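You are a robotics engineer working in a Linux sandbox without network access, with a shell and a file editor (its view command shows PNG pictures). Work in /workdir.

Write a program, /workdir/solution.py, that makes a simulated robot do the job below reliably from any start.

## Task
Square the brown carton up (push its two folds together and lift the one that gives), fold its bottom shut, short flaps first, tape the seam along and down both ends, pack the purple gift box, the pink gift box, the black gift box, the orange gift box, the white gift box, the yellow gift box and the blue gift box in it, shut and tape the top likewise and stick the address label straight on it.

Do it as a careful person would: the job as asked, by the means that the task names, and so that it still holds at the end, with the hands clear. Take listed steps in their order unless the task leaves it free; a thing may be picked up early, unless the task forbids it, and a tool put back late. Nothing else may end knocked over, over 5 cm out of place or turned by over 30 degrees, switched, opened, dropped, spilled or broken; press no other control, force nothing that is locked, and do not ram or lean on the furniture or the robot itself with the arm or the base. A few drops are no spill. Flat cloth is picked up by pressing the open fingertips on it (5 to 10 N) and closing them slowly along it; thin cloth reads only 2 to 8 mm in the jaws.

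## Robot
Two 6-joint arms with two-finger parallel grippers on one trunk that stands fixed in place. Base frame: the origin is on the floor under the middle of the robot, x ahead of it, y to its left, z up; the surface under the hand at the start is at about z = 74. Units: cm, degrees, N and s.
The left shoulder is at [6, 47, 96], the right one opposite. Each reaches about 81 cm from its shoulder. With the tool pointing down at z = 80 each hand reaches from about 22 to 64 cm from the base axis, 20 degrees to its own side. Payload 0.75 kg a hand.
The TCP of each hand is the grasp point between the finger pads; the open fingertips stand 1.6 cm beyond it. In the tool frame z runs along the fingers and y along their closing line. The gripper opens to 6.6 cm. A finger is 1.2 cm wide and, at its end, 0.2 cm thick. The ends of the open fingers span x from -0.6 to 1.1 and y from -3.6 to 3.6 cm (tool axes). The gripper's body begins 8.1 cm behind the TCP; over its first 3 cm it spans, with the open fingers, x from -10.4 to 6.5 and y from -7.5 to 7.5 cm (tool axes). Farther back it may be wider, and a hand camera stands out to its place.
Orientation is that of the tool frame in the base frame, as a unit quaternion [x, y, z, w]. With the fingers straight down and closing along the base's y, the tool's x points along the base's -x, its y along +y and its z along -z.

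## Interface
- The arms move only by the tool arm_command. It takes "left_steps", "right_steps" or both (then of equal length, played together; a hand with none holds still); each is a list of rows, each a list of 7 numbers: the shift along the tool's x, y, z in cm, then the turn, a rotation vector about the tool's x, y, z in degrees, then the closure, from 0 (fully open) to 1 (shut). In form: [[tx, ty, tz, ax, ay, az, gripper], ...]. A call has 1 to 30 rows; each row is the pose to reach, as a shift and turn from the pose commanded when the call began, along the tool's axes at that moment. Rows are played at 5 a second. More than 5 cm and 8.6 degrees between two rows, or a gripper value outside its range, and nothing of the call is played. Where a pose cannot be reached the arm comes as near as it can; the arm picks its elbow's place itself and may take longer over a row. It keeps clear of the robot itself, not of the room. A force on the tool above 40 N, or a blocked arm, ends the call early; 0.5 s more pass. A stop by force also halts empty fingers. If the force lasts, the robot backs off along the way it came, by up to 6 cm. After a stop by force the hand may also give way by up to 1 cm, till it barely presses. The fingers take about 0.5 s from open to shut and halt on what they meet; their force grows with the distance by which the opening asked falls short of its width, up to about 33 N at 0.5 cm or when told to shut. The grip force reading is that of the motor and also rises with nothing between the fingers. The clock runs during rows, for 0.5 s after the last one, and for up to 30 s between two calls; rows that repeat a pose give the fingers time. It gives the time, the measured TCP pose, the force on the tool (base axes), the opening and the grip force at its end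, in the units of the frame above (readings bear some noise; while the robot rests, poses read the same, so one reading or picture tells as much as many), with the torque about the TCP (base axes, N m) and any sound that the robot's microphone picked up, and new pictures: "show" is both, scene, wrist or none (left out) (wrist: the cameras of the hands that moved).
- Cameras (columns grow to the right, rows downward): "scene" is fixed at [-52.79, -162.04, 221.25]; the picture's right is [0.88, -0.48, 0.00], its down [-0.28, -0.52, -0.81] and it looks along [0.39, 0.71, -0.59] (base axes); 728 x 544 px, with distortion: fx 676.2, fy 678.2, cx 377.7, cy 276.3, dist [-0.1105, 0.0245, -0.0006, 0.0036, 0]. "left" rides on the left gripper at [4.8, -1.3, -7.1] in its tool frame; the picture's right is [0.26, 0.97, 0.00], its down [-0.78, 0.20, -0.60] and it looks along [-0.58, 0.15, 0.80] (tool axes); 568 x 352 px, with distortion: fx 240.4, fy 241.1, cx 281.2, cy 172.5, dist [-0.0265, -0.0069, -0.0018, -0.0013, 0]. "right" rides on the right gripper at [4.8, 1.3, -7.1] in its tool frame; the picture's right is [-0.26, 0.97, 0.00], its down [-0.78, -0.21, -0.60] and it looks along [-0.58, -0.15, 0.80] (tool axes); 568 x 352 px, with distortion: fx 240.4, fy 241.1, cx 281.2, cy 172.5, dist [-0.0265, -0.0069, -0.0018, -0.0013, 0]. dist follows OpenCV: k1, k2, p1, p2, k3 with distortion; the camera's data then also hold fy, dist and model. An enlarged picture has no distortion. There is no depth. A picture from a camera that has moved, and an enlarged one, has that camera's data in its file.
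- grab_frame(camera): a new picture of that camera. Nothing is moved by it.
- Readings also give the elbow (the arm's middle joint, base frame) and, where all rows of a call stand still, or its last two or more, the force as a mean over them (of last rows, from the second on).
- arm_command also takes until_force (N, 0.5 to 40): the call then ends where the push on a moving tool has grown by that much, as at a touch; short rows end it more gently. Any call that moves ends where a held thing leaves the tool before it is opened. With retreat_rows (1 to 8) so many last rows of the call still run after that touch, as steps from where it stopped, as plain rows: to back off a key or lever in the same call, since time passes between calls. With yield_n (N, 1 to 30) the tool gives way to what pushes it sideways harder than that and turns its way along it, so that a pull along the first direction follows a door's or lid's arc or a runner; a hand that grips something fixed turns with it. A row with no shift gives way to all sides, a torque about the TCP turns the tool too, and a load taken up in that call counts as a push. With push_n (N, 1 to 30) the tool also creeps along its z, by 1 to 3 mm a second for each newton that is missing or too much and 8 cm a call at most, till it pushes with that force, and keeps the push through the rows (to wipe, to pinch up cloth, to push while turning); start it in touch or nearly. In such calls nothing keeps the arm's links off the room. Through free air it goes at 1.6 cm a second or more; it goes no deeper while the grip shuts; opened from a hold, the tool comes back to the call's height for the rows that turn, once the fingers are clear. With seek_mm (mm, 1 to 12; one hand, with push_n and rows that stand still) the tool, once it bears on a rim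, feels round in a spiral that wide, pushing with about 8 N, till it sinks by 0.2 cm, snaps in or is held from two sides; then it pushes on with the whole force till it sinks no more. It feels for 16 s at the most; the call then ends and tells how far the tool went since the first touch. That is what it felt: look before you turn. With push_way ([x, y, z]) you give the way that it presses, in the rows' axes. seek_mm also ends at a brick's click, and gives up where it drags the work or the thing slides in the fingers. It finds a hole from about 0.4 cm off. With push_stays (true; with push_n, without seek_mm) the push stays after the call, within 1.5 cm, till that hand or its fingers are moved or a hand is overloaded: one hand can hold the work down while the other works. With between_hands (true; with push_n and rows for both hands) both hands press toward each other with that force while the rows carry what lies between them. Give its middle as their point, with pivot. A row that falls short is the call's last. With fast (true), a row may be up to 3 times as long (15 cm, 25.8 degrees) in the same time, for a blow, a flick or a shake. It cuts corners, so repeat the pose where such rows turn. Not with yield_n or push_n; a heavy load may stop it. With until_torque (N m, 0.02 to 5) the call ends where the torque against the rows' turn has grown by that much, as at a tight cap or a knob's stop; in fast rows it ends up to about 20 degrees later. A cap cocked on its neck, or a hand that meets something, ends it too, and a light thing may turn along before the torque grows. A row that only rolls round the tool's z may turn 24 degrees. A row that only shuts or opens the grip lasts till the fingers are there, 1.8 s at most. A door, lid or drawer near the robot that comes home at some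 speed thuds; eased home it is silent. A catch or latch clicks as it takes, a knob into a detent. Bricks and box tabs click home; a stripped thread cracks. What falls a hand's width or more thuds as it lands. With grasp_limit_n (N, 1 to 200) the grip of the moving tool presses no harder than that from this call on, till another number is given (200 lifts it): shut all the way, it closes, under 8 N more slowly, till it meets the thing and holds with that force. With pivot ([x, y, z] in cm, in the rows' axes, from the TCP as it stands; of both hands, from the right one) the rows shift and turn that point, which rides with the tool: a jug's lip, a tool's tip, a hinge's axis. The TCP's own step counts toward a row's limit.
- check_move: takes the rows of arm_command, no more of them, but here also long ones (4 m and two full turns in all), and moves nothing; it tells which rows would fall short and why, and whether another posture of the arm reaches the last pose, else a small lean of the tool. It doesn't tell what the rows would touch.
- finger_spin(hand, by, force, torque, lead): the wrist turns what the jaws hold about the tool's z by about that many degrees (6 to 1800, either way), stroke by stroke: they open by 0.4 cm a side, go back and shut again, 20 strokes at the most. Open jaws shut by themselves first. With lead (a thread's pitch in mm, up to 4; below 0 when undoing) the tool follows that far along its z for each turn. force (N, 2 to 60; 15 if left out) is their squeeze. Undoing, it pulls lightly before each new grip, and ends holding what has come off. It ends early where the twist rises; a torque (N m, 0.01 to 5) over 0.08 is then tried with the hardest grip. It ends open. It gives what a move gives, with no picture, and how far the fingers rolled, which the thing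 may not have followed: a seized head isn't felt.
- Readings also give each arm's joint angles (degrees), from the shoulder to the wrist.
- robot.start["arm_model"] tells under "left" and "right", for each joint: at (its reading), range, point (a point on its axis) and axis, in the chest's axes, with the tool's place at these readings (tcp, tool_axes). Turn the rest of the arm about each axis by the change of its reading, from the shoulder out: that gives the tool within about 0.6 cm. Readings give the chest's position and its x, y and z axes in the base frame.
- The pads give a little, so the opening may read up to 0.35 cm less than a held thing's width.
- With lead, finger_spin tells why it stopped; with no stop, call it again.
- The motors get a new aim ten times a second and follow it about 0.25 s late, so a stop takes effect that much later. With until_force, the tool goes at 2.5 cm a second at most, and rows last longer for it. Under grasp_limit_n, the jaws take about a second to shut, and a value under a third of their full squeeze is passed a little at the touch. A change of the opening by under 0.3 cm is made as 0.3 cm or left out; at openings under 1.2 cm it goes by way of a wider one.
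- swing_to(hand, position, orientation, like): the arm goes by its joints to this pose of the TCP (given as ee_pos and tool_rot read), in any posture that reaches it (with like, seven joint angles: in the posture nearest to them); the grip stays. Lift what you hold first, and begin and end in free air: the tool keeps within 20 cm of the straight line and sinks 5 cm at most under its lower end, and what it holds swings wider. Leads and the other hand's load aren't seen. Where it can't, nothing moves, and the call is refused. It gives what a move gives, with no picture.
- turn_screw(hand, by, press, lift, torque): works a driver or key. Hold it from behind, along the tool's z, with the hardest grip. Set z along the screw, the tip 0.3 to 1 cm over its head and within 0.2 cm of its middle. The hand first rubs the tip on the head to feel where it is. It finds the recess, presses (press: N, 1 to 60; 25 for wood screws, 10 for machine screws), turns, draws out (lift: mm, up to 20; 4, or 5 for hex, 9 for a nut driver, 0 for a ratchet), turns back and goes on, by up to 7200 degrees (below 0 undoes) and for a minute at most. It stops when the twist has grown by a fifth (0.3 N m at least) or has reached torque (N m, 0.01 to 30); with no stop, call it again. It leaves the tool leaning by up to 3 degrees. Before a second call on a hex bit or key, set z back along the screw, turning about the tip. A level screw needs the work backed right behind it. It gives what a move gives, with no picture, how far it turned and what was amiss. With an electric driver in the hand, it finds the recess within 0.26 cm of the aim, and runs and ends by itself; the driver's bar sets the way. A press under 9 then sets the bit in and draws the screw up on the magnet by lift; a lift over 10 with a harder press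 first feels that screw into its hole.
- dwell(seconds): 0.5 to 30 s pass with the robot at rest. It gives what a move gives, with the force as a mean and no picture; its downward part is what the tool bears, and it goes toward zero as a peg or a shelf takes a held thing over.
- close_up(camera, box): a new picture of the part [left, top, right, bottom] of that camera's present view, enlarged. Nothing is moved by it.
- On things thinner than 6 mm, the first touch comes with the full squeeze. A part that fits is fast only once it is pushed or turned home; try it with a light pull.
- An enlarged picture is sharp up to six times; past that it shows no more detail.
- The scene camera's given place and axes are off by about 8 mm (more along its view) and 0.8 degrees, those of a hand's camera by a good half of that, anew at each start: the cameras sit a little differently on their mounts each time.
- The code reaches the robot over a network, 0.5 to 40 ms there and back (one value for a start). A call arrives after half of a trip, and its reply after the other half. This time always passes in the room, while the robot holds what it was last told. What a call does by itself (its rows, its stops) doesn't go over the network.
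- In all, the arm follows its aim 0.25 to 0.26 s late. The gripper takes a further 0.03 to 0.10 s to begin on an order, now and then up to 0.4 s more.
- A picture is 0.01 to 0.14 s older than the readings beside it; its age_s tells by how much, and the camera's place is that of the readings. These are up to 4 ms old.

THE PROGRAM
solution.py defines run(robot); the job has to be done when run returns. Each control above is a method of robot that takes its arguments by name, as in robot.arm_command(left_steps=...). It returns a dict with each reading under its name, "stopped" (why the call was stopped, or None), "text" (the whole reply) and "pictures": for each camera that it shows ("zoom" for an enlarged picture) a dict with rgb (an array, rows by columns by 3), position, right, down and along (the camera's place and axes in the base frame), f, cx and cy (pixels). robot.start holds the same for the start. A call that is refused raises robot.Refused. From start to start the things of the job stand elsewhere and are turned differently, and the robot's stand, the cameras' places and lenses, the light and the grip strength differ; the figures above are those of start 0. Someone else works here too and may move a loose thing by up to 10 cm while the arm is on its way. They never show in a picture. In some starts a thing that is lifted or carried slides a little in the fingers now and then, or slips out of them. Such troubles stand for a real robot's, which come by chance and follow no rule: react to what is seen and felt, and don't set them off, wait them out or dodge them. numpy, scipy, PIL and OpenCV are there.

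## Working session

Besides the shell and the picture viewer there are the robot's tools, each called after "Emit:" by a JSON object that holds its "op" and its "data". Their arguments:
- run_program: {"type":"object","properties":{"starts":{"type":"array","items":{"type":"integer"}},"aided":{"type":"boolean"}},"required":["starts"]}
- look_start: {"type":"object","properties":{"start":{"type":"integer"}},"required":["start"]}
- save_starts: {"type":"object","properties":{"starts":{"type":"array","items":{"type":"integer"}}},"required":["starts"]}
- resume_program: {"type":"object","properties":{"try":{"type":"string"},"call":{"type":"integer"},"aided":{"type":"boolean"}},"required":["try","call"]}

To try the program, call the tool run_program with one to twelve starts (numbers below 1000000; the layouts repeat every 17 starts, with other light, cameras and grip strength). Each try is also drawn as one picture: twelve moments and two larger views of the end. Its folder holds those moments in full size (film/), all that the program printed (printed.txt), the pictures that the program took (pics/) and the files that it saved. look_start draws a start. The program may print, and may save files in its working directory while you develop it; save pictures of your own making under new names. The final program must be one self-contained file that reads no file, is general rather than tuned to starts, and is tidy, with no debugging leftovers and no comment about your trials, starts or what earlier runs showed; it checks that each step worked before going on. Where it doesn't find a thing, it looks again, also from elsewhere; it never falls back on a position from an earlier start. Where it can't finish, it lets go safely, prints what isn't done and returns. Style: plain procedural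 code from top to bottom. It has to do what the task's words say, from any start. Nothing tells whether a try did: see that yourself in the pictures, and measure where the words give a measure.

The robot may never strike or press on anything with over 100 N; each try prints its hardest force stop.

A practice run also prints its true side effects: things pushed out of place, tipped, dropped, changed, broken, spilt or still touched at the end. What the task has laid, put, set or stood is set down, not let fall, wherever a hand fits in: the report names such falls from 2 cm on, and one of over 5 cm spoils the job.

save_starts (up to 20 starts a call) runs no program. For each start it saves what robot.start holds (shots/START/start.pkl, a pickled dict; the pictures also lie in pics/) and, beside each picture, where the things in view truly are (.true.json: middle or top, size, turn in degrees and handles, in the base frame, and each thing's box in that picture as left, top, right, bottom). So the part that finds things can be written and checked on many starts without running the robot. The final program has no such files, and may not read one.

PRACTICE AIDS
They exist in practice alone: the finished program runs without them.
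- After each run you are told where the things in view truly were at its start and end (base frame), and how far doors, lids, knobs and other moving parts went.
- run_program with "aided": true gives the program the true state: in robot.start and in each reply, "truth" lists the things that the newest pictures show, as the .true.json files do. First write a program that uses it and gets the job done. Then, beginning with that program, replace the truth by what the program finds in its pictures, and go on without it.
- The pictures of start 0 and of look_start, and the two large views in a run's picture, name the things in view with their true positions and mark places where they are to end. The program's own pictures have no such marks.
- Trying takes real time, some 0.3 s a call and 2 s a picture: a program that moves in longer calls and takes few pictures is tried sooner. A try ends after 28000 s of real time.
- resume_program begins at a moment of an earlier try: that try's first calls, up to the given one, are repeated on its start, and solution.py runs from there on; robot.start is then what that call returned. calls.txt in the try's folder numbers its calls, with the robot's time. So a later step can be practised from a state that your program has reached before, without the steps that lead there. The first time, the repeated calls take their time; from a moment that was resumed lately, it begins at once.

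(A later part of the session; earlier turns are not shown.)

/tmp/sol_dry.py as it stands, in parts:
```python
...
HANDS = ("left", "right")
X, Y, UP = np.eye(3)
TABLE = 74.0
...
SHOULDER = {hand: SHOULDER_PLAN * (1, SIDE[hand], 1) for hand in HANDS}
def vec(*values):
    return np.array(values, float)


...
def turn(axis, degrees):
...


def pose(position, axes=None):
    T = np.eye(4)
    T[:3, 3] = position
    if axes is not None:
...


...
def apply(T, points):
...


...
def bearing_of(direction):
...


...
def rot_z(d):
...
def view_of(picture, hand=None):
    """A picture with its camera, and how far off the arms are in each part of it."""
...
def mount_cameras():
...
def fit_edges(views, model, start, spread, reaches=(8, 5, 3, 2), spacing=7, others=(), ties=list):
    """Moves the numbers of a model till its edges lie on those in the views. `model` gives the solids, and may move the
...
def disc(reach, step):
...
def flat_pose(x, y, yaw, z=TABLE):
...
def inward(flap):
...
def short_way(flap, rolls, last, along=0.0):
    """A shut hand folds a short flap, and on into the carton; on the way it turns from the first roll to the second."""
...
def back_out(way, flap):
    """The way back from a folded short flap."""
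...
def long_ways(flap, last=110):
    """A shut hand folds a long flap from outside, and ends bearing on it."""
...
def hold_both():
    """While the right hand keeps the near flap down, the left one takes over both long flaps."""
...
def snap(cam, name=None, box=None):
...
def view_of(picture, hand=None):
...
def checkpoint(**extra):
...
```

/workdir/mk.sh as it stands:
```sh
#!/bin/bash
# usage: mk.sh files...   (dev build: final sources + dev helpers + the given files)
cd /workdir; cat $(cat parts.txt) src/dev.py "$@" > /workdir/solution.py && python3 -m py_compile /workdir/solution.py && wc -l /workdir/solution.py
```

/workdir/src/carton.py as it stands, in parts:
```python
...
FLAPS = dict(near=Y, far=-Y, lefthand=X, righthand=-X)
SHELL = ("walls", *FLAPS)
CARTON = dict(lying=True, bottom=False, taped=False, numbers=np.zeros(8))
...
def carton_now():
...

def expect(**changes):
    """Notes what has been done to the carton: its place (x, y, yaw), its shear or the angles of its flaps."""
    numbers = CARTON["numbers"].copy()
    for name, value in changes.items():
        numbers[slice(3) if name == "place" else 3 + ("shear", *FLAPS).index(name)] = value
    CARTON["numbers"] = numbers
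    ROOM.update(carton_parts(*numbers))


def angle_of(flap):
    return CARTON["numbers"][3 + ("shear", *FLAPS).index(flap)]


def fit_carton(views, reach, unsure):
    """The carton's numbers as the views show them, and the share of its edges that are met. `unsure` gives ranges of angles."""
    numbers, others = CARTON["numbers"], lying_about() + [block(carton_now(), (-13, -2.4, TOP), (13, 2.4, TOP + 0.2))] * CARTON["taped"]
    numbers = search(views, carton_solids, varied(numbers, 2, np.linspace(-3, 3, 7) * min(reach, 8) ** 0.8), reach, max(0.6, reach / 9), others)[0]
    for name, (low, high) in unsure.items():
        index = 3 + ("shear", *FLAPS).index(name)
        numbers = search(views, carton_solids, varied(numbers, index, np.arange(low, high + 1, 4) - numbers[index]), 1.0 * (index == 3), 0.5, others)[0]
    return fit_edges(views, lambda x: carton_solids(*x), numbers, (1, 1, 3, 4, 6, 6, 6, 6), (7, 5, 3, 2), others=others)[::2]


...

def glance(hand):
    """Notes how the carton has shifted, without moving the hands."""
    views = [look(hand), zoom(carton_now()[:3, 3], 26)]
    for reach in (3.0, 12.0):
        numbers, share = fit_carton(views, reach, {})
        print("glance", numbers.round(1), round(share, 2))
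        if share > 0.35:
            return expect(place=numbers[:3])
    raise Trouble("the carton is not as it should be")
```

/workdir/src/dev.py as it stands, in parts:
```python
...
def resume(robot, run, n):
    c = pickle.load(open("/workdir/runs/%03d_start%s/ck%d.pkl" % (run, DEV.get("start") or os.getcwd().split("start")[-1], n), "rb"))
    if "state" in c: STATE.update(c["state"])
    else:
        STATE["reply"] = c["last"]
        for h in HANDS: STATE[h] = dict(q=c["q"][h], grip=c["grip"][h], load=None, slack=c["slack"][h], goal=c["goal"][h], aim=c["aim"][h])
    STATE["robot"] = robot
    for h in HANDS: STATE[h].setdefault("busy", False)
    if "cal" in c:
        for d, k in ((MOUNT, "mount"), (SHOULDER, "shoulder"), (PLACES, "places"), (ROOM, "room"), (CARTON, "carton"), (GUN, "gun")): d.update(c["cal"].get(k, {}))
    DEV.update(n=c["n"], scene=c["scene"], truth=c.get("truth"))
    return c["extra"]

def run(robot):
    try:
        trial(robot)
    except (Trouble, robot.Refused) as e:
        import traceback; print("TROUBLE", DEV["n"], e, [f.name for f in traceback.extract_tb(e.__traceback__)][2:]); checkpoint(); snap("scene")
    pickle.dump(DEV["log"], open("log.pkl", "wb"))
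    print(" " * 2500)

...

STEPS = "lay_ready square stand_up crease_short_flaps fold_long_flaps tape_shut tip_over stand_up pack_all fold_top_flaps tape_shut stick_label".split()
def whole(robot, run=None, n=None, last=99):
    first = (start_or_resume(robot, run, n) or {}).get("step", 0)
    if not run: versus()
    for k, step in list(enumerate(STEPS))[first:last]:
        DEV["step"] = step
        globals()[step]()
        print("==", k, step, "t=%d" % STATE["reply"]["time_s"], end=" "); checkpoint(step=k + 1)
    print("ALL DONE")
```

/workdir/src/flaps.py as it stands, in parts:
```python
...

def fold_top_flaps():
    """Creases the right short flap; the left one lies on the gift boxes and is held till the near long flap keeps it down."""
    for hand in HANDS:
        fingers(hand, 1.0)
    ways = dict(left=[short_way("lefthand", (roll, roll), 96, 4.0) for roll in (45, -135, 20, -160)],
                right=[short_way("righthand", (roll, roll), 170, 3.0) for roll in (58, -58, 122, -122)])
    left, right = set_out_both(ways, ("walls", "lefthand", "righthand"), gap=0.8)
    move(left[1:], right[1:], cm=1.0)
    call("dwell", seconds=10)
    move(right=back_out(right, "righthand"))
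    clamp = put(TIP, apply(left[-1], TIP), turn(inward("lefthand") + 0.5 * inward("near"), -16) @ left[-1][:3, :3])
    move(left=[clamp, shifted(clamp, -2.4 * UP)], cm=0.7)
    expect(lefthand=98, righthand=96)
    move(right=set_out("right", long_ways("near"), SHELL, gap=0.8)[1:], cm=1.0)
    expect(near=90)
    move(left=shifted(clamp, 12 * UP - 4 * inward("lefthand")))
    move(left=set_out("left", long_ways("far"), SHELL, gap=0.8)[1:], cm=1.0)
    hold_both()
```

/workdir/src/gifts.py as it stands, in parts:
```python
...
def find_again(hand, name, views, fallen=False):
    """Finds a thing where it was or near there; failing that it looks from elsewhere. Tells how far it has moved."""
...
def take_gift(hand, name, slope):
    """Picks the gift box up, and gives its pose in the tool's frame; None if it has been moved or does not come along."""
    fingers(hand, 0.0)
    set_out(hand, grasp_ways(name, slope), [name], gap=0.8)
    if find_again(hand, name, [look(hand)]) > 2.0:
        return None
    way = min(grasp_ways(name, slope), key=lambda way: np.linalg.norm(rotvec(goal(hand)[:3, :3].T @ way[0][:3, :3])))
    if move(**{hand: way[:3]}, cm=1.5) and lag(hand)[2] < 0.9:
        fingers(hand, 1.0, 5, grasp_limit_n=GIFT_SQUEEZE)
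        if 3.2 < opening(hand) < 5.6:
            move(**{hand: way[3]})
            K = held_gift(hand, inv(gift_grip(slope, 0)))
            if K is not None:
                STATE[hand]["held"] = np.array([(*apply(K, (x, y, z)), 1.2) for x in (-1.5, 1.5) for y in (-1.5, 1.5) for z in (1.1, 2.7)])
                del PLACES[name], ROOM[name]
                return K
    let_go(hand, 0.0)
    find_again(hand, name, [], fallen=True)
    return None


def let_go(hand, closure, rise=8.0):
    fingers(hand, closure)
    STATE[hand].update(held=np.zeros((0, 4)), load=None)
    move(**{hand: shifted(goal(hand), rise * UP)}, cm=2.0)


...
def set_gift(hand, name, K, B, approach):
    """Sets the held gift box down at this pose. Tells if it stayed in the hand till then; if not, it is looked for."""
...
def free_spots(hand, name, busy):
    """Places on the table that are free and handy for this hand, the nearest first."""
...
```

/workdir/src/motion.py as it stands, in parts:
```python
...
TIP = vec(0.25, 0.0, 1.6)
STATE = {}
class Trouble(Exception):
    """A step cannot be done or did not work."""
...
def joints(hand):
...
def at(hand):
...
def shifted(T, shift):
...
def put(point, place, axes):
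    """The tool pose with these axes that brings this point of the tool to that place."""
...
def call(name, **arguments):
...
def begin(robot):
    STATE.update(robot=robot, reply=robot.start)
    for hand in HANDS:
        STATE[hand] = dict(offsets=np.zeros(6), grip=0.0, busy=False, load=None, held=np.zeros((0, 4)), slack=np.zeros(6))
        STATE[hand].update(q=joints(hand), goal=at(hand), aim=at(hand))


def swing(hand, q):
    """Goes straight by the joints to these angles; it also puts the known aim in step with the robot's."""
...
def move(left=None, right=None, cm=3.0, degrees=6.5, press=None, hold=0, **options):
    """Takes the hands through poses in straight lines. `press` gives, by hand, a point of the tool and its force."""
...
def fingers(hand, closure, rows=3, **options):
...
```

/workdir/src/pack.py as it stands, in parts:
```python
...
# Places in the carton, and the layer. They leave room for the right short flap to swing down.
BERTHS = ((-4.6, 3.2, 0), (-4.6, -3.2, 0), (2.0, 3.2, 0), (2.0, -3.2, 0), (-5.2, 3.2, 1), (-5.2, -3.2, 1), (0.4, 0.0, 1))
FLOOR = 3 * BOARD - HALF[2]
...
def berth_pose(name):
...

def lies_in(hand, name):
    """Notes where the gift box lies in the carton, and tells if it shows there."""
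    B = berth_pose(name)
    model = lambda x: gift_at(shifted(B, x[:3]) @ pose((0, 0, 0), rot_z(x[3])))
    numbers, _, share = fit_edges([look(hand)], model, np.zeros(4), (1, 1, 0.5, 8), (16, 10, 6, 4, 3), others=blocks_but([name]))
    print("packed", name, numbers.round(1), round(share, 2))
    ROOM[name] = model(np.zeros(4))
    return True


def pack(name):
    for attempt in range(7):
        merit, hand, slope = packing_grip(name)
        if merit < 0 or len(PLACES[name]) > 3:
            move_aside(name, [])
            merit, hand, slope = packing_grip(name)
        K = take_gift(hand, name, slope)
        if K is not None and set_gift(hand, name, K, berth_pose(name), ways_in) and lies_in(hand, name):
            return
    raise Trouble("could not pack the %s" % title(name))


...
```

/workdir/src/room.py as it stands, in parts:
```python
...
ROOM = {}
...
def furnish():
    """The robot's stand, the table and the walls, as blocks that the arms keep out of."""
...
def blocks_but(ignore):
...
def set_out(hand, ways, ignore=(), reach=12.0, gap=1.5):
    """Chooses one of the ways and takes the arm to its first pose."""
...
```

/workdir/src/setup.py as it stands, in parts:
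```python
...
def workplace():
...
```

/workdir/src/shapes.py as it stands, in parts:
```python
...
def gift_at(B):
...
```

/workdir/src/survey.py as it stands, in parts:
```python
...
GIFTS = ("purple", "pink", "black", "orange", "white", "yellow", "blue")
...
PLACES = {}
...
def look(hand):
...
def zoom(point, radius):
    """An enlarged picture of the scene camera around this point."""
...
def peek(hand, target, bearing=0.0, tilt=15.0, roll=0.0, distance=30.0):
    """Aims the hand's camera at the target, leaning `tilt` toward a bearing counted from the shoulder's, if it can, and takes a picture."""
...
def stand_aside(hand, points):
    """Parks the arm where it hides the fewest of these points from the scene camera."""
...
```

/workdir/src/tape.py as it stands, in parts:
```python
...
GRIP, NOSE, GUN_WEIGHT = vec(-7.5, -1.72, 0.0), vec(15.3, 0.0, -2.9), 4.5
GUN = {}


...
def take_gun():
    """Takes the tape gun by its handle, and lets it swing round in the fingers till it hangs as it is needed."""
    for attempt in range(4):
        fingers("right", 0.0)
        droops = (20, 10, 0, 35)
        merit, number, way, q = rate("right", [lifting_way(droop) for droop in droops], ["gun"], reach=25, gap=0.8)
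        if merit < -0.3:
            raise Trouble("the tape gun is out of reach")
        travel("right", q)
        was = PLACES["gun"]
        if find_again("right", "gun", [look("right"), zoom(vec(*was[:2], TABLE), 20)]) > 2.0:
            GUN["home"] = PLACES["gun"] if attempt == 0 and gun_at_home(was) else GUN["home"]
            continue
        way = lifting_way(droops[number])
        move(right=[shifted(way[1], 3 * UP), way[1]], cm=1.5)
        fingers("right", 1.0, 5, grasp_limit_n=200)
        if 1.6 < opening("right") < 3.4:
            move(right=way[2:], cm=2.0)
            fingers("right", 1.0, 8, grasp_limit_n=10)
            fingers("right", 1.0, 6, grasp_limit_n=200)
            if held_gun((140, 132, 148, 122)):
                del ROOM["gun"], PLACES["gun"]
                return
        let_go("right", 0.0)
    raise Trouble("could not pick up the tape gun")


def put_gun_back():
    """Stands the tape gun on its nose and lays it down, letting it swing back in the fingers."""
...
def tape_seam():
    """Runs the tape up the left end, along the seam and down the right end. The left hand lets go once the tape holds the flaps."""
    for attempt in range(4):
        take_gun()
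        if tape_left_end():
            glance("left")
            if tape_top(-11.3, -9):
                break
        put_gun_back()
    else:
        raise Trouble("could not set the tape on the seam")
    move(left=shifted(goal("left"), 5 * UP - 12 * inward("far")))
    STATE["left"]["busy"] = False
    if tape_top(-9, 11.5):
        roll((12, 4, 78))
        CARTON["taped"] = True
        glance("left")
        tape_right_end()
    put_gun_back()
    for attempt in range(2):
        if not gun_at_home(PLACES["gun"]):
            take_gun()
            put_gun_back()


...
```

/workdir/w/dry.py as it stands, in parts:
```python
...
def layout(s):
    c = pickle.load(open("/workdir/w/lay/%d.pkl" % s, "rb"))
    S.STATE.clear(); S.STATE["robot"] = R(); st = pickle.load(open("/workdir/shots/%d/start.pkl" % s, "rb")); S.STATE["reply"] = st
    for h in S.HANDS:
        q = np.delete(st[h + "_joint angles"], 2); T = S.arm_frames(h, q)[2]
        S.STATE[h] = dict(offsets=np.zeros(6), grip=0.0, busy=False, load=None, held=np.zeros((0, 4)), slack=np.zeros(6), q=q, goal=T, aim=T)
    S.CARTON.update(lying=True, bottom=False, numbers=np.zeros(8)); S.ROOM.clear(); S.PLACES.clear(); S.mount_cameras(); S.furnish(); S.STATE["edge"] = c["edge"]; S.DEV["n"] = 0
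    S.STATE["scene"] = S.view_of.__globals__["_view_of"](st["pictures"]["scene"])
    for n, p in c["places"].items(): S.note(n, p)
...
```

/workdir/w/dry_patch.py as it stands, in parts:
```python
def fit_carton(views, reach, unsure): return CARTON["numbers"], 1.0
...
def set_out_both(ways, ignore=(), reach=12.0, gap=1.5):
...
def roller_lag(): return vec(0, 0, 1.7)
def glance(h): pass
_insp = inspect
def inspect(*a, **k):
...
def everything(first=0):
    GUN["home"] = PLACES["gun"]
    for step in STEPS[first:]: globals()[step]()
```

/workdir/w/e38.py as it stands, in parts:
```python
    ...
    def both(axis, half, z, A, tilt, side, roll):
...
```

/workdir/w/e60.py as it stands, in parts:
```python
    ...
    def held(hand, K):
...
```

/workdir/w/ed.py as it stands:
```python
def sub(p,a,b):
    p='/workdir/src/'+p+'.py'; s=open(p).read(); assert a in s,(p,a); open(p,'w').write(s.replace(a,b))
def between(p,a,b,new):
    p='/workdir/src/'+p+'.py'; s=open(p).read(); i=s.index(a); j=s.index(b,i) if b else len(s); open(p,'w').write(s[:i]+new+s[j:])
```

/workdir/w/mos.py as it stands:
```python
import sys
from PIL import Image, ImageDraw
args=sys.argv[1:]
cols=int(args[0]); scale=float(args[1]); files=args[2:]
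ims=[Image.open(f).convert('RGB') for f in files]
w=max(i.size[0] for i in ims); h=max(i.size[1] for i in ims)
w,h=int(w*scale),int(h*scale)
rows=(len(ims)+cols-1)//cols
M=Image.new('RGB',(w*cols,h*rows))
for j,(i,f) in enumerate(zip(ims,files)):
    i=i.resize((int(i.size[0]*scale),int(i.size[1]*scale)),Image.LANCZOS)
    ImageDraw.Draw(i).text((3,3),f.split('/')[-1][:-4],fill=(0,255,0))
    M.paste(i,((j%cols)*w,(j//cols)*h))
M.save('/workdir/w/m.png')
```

```bash
cd /workdir; grep -n "def peek" -A32 src/survey.py; grep -n "def stand_aside" -A22 src/survey.py; python3 w/mos.py 3 0.75 runs/103_start2/l305.png runs/103_start2/l325.png runs/103_start2/l344.png
```

```text
31:def peek(hand, target, bearing=0.0, tilt=15.0, roll=0.0, distance=30.0):
32-    """Aims the hand's camera at the target, leaning `tilt` toward a bearing counted from the shoulder's, if it can, and takes a picture."""
33-    outward = bearing_of(target - SHOULDER[hand])
34-    ways = []
35-    for share, more, further in [(s, m, f) for s, m in ((1, 0), (0.6, 0), (0.6, 15), (0.3, 30), (0, 45)) for f in (0, -5, 6)]:
36-        along = unit(lean(heading(outward + bearing * SIDE[hand]), tilt * share) + heading(outward) * np.tan(np.radians(more)))
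37-        point = MOUNT[hand][:3, 3] + unit((-0.25, 0, 1)) * (distance + further)
38-        ways.append([put(point, target, facing(hand, target, along, roll * SIDE[hand]))])
39-    merit, _, _, q = rate(hand, ways, reach=8.0, gap=BERTH)
40-    if merit > 0:
41-        travel(hand, q)
42-    return look(hand)
43-
44-
45-def stand_aside(hand, points):
46-    """Parks the arm where it hides the fewest of these points from the scene camera."""
47-    eye, gaps = eye_of(STATE["scene"])[:3, 3], gauge(hand)
48-    lines = (points - eye) / np.linalg.norm(points - eye, axis=1)[:, None]
49-
50-    def cost(q):
51-        balls = arm_balls(hand, q)
52-        centres = balls[:, :3] - eye
53-        covered = ((centres ** 2).sum(1) - (lines @ centres.T) ** 2 < balls[:, 3] ** 2).any(1)
54-        return covered.mean() + sweep(joints(hand), q) / 2000
55-
56-    parks = [vec(waist, shoulder, pitch - shoulder, 0, 175 - pitch, 0) for waist in (-30, -10, 10, 35)
57-             for shoulder in (-50, -25, 0) for pitch in (60, 80, 100)]
58-    travel(hand, min((q for q in parks if gaps(q).min() > BERTH), key=cost, default=joints(hand)))
59-
60-
61-def landmarks(view):
62-    """The lines of sight, in the camera's frame, of small features in the picture, and a code for each."""
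63-    grey = cv2.createCLAHE(2.0, (4, 4)).apply(cv2.cvtColor(view["rgb"], cv2.COLOR_RGB2GRAY))
45:def stand_aside(hand, points):
46-    """Parks the arm where it hides the fewest of these points from the scene camera."""
47-    eye, gaps = eye_of(STATE["scene"])[:3, 3], gauge(hand)
48-    lines = (points - eye) / np.linalg.norm(points - eye, axis=1)[:, None]
49-
50-    def cost(q):
51-        balls = arm_balls(hand, q)
52-        centres = balls[:, :3] - eye
53-        covered = ((centres ** 2).sum(1) - (lines @ centres.T) ** 2 < balls[:, 3] ** 2).any(1)
54-        return covered.mean() + sweep(joints(hand), q) / 2000
55-
56-    parks = [vec(waist, shoulder, pitch - shoulder, 0, 175 - pitch, 0) for waist in (-30, -10, 10, 35)
57-             for shoulder in (-50, -25, 0) for pitch in (60, 80, 100)]
58-    travel(hand, min((q for q in parks if gaps(q).min() > BERTH), key=cost, default=joints(hand)))
59-
60-
61-def landmarks(view):
62-    """The lines of sight, in the camera's frame, of small features in the picture, and a code for each."""
63-    grey = cv2.createCLAHE(2.0, (4, 4)).apply(cv2.cvtColor(view["rgb"], cv2.COLOR_RGB2GRAY))
64-    free = cv2.resize(cv2.erode((view["arms"] > 900).astype(np.uint8), None), grey.shape[::-1], interpolation=cv2.INTER_NEAREST)
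65-    points, codes = cv2.SIFT_create(900, contrastThreshold=0.02, enable_precise_upscale=True).detectAndCompute(grey, free)
66-    return rays(dict(view, eye=np.eye(4)), [point.pt for point in points]), np.sqrt(codes / codes.sum(1)[:, None])
67-
```

View /workdir/w/m.png

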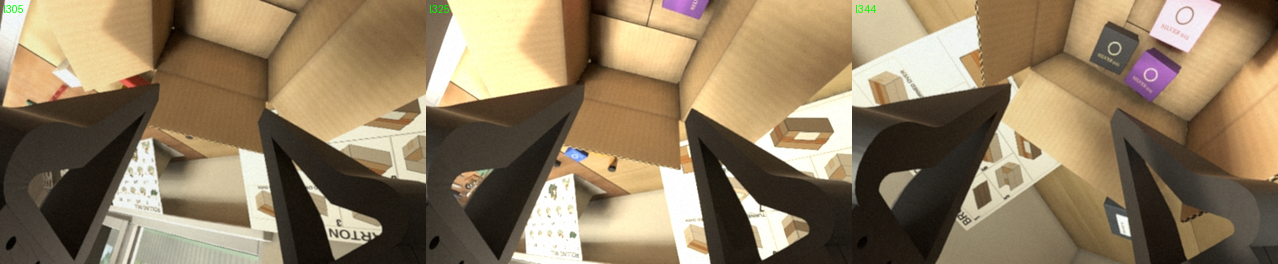

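```bash
cd /workdir; grep -n "^def survey" -A48 src/survey.py; sed -n 1,30p src/survey.py; cat w/all.py sum.sh
```

```text
276:def survey():
277-    """Looks at the table from many sides, finds everything and learns how the arms and cameras are off."""
278-    ROOM["unseen"] = [block(np.eye(4), (10, -90, 70), (90, 60, TABLE + 8)), block(pose((57, 0, TABLE), rot_y(26)), (0, -38, 0), (20, 28, 32))]
279-    for hand in HANDS:
280-        stand_aside(hand, PLAN[28:228:16, 46:-30:16].reshape(-1, 3) + TABLE * UP)
281-    views = [view_of(call("grab_frame", camera="scene")["pictures"]["scene"])]
282-    views += [zoom(vec(x, y, TABLE + 2), 23) for x, y in ((42, 35), (42, 0), (50, -38))]
283-    styles = ((0, 5, 0), (0, 25, -60), (70, 35, 70), (150, 25, 100), (-60, 30, 20), (-70, 30, -100), (0, 25, 0), (100, 35, -70))
284-    spots = dict(left=((30, 36), (50, 42), (36, 28), (42, 32), (52, 18), (40, 10), (38, 0), (34, 14)),
285-                 right=((32, -46), (62, -42), (44, -42), (48, -46), (56, -18), (42, -14), (38, -4), (36, -20)))
286-    for hand in HANDS:
287-        park = joints(hand)
288-        views += [peek(hand, vec(*spot_, TABLE + 2), *style) for spot_, style in zip(spots[hand], styles)]
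289-        travel(hand, park)
290-    for more in ((), ((64, 40), (70, -42), (26, 20), (26, -30)), ((70, 25), (56, -55), (40, 50), (28, -2), (56, 5))):
291-        for hand in HANDS:
292-            park = joints(hand)
293-            views += [peek(hand, vec(x, y, TABLE + 2), tilt=25) for x, y in more if y * SIDE[hand] > 0]
294-            travel(hand, park) if more else None
295-        if calibrate(views) > 0.4 and len(PLACES) == len(MODELS):
296-            break
297-    else:
298-        raise Trouble("could not make out the %s" % (", ".join(name for name in MODELS if name not in PLACES) or "table"))
299-    del ROOM["unseen"]
300-    STATE["edge"] = front_edge(views)
301-    for name, place in PLACES.items():
302-        note(name, place)
303-    for hand in HANDS:
304-        swing(hand, joints(hand))


# ---------------------------------------------------------------- looking and finding

GIFTS = ("purple", "pink", "black", "orange", "white", "yellow", "blue")
MODELS = dict({name: gift_solids for name in GIFTS}, carton=flat_solids, gun=lying_gun_solids, feeder=feeder_solids, easel=easel_solids)
PLACES = {}
GREY = vec(-0.18, 0.28)
TINTS = dict(purple=(0.19, 0.86, -0.3), pink=(0.18, 0.42, 0.2), black=(-0.15, 0.27, -1.0), orange=(0.42, -0.55, -0.25),
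             white=(-0.19, 0.3, 0.4), yellow=(-0.13, -0.6, 0.2), blue=(-0.4, 0.8, -0.1))
OUTLINES = dict(gun=(5.0, range(-180, 180, 4), 1.0), feeder=(7.4, range(-180, 180, 4), 0.95), carton=(1.1, range(-130, -49, 2), 0.7))
RIG_SPREAD = vec(0.8, 0.8, 1.5, 0.9, 0.9, 0.9, *[0.4, 0.4, 0.6, 2.0, 2.0, 2.2, 0.6, 0.4, 0.3, 0.4, 0.4, 0.7, 0.6, 0.6, 0.6] * 2)
CELL = 0.25
PLAN = np.stack(np.meshgrid(np.arange(16, 84, CELL), np.arange(-66, 60, CELL), [0.0], indexing="ij"), -1)[:, :, 0]


def look(hand):
    return view_of(call("grab_frame", camera=hand)["pictures"][hand], hand)


def zoom(point, radius):
    """An enlarged picture of the scene camera around this point."""
    whole = dict(STATE["scene"], eye=eye_of(STATE["scene"]))
    size = vec(*whole["rgb"].shape[1::-1])
    half = np.minimum(size / size[1] * radius * scale_at(whole, point), size / 2 - 1)
    middle = np.clip(project(whole, point)[0], half, size - 1 - half)
    box = np.round([middle - half, middle + half]).astype(int).ravel().tolist()
    return view_of(call("close_up", camera="scene", box=box)["pictures"]["zoom"])



def trial(robot):
    whole(robot)
#!/bin/bash
# usage: sum.sh RUN [lines] [width]: the tail of each start's print-out
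for d in /workdir/runs/$(printf %03d $1)_start*; do echo "--- $(basename $d)"; grep -v '^ *$' $d/printed.txt | sed 's/np.float64//g; s/  */ /g; s/CHECKPOINT /ck/' | tail -${2:-4} | cut -c1-${3:-200}; done
```

```bash
cd /workdir; cat > /tmp/e.py <<'EOF'
import sys; sys.path.insert(0,'/workdir/w')
from ed import *
between('carton', 'def glance(hand):', None, '''def glance(view, **unsure):
    """Notes how the carton has shifted, from this view and the scene camera's. Gives both."""
    views = [view, zoom(carton_now()[:3, 3], 26)]
    for reach in (3.0, 12.0):
        numbers, share = fit_carton(views, reach, unsure)
        print("glance", numbers.round(1), round(share, 2))
        if share > 0.35:
            expect(place=numbers[:3], **{name: numbers[index_of(name)] for name in unsure})
            return views
    return inspect(**unsure)
''')
sub('carton', '''def expect(**changes):''', '''def index_of(name):
    return 3 + ("shear", *FLAPS).index(name)


def expect(**changes):''')
sub('carton', 'numbers[slice(3) if name == "place" else 3 + ("shear", *FLAPS).index(name)] = value', 'numbers[slice(3) if name == "place" else index_of(name)] = value')
sub('carton', 'return CARTON["numbers"][3 + ("shear", *FLAPS).index(flap)]', 'return CARTON["numbers"][index_of(flap)]')
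sub('carton', 'index = 3 + ("shear", *FLAPS).index(name)', 'index = index_of(name)')
s = open('/workdir/src/tape.py').read().replace('glance("left")', 'glance(look("left"))'); open('/workdir/src/tape.py','w').write(s)
sub('pack', '(-5.2, 3.2, 1), (-5.2, -3.2, 1), (0.4, 0.0, 1))', '(-5.5, 3.2, 1), (-5.5, -3.2, 1), (-0.2, 0.0, 1))')
between('pack', 'def lies_in(hand, name):', 'def pack(name):', '''def lies_in(hand, name):
    """Notes how the carton has shifted, and tells if the gift box shows in its berth; if not, it is looked for on the table."""
    for bearing, tilt in ((0, 5), (60, 20), (-60, 20)):
        views = glance(peek(hand, berth_pose(name)[:3, 3], bearing, tilt, distance=34))
        B = berth_pose(name)
        model = lambda x: gift_at(shifted(B, x[:3]) @ pose((0, 0, 0), rot_z(x[3])))
        numbers, _, share = max((fit_edges(views, model, (*shift, 0), (1, 1, 0.5, 8), (12, 8, 5, 3), others=blocks_but([name])) for shift in disc(1.5, 1.5)),
                                key=lambda fit: fit[2])
        print("packed", name, numbers.round(1), round(share, 2))
        if share > 0.35:
            ROOM.update({gift: gift_at(berth_pose(gift)) for gift in GIFTS if gift not in PLACES})
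            return True
    PLACES[name] = vec(*B[:2, 3], 0)
    find_again(hand, name, [], fallen=True)
    return False


''')
between('flaps', 'def fold_top_flaps():', None, '''def fold_short_top_flaps():
    """Creases the right short flap; the left one lies on the gift boxes and has to be held. Gives the left hand's pose over it."""
    for hand in HANDS:
        fingers(hand, 1.0)
    ways = dict(left=[short_way("lefthand", (roll, roll), 96, 4.0) for roll in (45, -135, 20, -160)],
                right=[short_way("righthand", (roll, roll), 170, 3.0) for roll in (58, -58, 122, -122)])
    left, right = set_out_both(ways, ("walls", "lefthand", "righthand"), gap=0.8)
    move(left[1:], right[1:], cm=1.0)
    call("dwell", seconds=10)
    move(right=back_out(right, "righthand"))
    clamp = put(TIP, apply(left[-1], TIP), turn(inward("lefthand") + 0.5 * inward("near"), -16) @ left[-1][:3, :3])
    move(left=[clamp, shifted(clamp, -2.2 * UP)], cm=0.7)
    expect(lefthand=98, righthand=96)
    return shifted(clamp, 12 * UP - 4 * inward("lefthand"))


def fold_top_flaps():
    """Folds the short flaps, then the near long one, which keeps them down, and last the far one."""
    for attempt in range(3):
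        above = fold_short_top_flaps()
        set_out("right", long_ways("near"), SHELL, gap=0.8)
        glance(look("right"), righthand=(40, 110))
        if angle_of("righthand") > 82:
            way = set_out("right", long_ways("near"), SHELL, gap=0.8)
            if move(right=way[1:], cm=1.0):
                break
            move(right=way[::-1])
        move(left=above)
        inspect(6.0, near=(-70, 60), lefthand=(20, 110), righthand=(20, 110))
    else:
        raise Trouble("the top flaps would not go down")
    expect(near=90)
    move(left=above)
    move(left=set_out("left", long_ways("far"), SHELL, gap=0.8)[1:], cm=1.0)
    hold_both()
''')
EOF
python3 /tmp/e.py; cat > src/main.py <<'EOF'


# ---------------------------------------------------------------- the job

STEPS = (("find the things", survey), ("make room for the carton", lay_ready), ("square the carton up", square),
         ("stand it up", stand_up), ("fold its short bottom flaps", crease_short_flaps), ("fold its long bottom flaps", fold_long_flaps),
         ("tape its bottom", tape_shut), ("turn it over", tip_over), ("stand it on its bottom", stand_up),
         ("pack the gift boxes", pack_all), ("shut its top", fold_top_flaps), ("tape its top", tape_shut),
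         ("stick the label on", stick_label))


def put_down(hand):
    """Sets down what the hand still holds, and opens it."""
    if hand == "right" and "gun" not in PLACES and "home" in GUN:
        return put_gun_back()
    if "gift" in STATE[hand]:
        name, K = STATE[hand]["gift"]
        PLACES[name] = vec(*at(hand)[:2, 3], 0)
        spot_ = free_spots(hand, name, [])[0]
        set_gift(hand, name, K, flat_pose(*spot_[:2], bearing_of(spot_ - SHOULDER[hand])), ways_down)
    let_go(hand, 0.0, 6.0)


def clear_away():
    """Leaves both hands empty and away from the work."""
    for hand in HANDS:
        for action in (put_down, lambda hand: stand_aside(hand, workplace()[None] * (1, 1, 0) + TABLE * UP)):
            try:
                action(hand)
            except (Trouble, STATE["robot"].Refused) as trouble:
                print("While clearing the %s hand: %s" % (hand, trouble))


def run(robot):
    begin(robot)
    mount_cameras()
    furnish()
    for done, (_, step) in enumerate(STEPS):
        try:
            step()
        except (Trouble, robot.Refused) as trouble:
            print("Stopped: %s. Not done: %s." % (trouble, "; ".join(words for words, _ in STEPS[done:])))
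            break
    clear_away()
EOF
cat > /tmp/e.py <<'EOF'
import sys; sys.path.insert(0,'/workdir/w')
from ed import *
sub('survey', '''    ROOM["unseen"] = [''', '''    STATE["scene"] = view_of(STATE["robot"].start["pictures"]["scene"])
    ROOM["unseen"] = [''')
sub('survey', '''    for hand in HANDS:
        swing(hand, joints(hand))''', '''    GUN["home"] = PLACES["gun"]
    for hand in HANDS:
        swing(hand, joints(hand))''')
sub('survey', 'PLACES = {}\n', 'PLACES, GUN = {}, {}\n')
sub('tape', 'GUN = {}\n', '')
sub('gifts', '''                del PLACES[name], ROOM[name]
                return K''', '''                STATE[hand]["gift"] = name, K
                del PLACES[name], ROOM[name]
                return K''')
sub('gifts', '''    STATE[hand].update(held=np.zeros((0, 4)), load=None)''', '''    STATE[hand].update(held=np.zeros((0, 4)), load=None, gift=None)''')
sub('motion', 'busy=False, load=None,', 'busy=False, load=None, gift=None,')
sub('main', 'if "gift" in STATE[hand]:', 'if STATE[hand]["gift"]:')
sub('motion', 'STATE.update(robot=robot, reply=robot.start)', 'STATE.update(robot=robot, reply=robot.start, edge=30.0)')
sub('dev', 'STEPS = "lay_ready', 'NAMES = "lay_ready')
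sub('dev', 'list(enumerate(STEPS))', 'list(enumerate(NAMES))')
sub('dev', '''    print("ALL DONE")''', '''    if last == 99: clear_away()
    print("ALL DONE")''')
sub('dev', '''STATE[h].setdefault("busy", False)''', '''STATE[h].setdefault("busy", False); STATE[h].setdefault("gift", None)''')
sub('dev', '''checkpoint(); snap("scene")''', '''checkpoint(); snap("scene"); clear_away()''')
EOF
python3 /tmp/e.py; sed -i 's/for step in STEPS\[first:\]: globals()\[step\]()/for step in NAMES[first:]: globals()[step]()\n    clear_away()/; s/^def glance(h): pass/def glance(h, **k): pass\ndef lies_in(hand, name): peek(hand, berth_pose(name)[:3, 3], 0, 5, distance=34); ROOM[name] = gift_at(berth_pose(name)); return True/' w/dry_patch.py; sed -i 's/busy=False, load=None/busy=False, gift=None, load=None/' w/dry.py; echo "$(cat parts.txt) src/main.py" > parts.txt; ./mk.sh; (OMP_NUM_THREADS=1 python3 -u w/dry.py 'DEV["tell"]=0.0; everything()' 0 1 2 3 4 5 6 7 8 > /tmp/dryA.txt 2>&1 &) ; OMP_NUM_THREADS=1 timeout 570 python3 -u w/dry.py 'DEV["tell"]=0.0; everything()' 9 10 11 12 13 2>&1 | cut -c1-260
```

```text
2406 /workdir/solution.py
start 9 [slide [ 31.   3. -70.]->[ 34.   3. -82.]] (purple->[46. 42.]) (black->[34. 50.]) [label (30, -20, -1)] ok 403 calls 83s
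start 10 [slide [ 37.   2. -73.]->[ 44.   8. -90.]] (purple->[44. 40.]) (orange->[52. 50.]) (black->[32. 48.]) [label (22, 0, 1)] ok 418 calls 110s
start 11 [slide [ 35.  11. -69.]->[ 37.  11. -69.]] (black->[52. 50.]) [label (22, 0, 1)] ok 391 calls 91s
start 12 (purple->[36. 52.]) [label (40, 35, 1)] ok 380 calls 93s
start 13 (yellow->[ 48. -42.]) (black->[36. 52.]) [label (22, 0, 1)] ok 396 calls 104s
```

```bash
cd /workdir; OMP_NUM_THREADS=1 timeout 570 python3 -u w/dry.py 'DEV["tell"]=0.0; everything()' 14 15 16 2>&1 | cut -c1-260; sleep 60; cut -c1-260 /tmp/dryA.txt; ./mk.sh w/all.py
```

```text
start 14 [slide [ 46.   3. -89.]->[ 46.   6. -90.]] (pink->[30. 28.]) [label (22, 0, 1)] ok 392 calls 76s
start 15 [slide [ 41.  12. -63.]->[ 44.   8. -90.]] (orange->[36. 52.]) (black->[52. 52.]) (blue->[ 52. -52.]) [label (40, 0, 1)] ok 417 calls 99s
start 16 (pink->[54. 44.]) [label (22, 0, 1)] ok 385 calls 106s
start 0 [slide [ 34.   3. -77.]->[ 36.   3. -77.]] (pink->[46. 48.]) [label (40, 0, 1)] ok 394 calls 98s
start 1 [slide [ 41.  -0. -88.]->[ 46.  -0. -82.]] (black->[28. 24.]) [label (22, 0, 1)] ok 387 calls 97s
start 2 (yellow->[ 44. -50.]) (black->[52. 50.]) (purple->[40. 48.]) [label (40, -35, 1)] ok 412 calls 98s
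start 3 (black->[52. 46.]) [label (22, 0, 1)] ok 384 calls 78s
start 4 (orange->[36. 32.]) (black->[42. 42.]) [label (22, 0, 1)] ok 392 calls 65s
start 5 (black->[52. 42.]) [label (22, 0, 1)] ok 383 calls 101s
start 6 [slide [ 44.   2. -90.]->[ 46.   4. -82.]] (black->[52. 42.]) [label (22, 0, 1)] ok 390 calls 96s
start 7 (black->[50. 42.]) [label (22, 0, -1)] ok 380 calls 105s
start 8 [slide [ 38.   3. -80.]->[ 44.   7. -90.]] (black->[52. 40.]) 
2409 /workdir/solution.py
```

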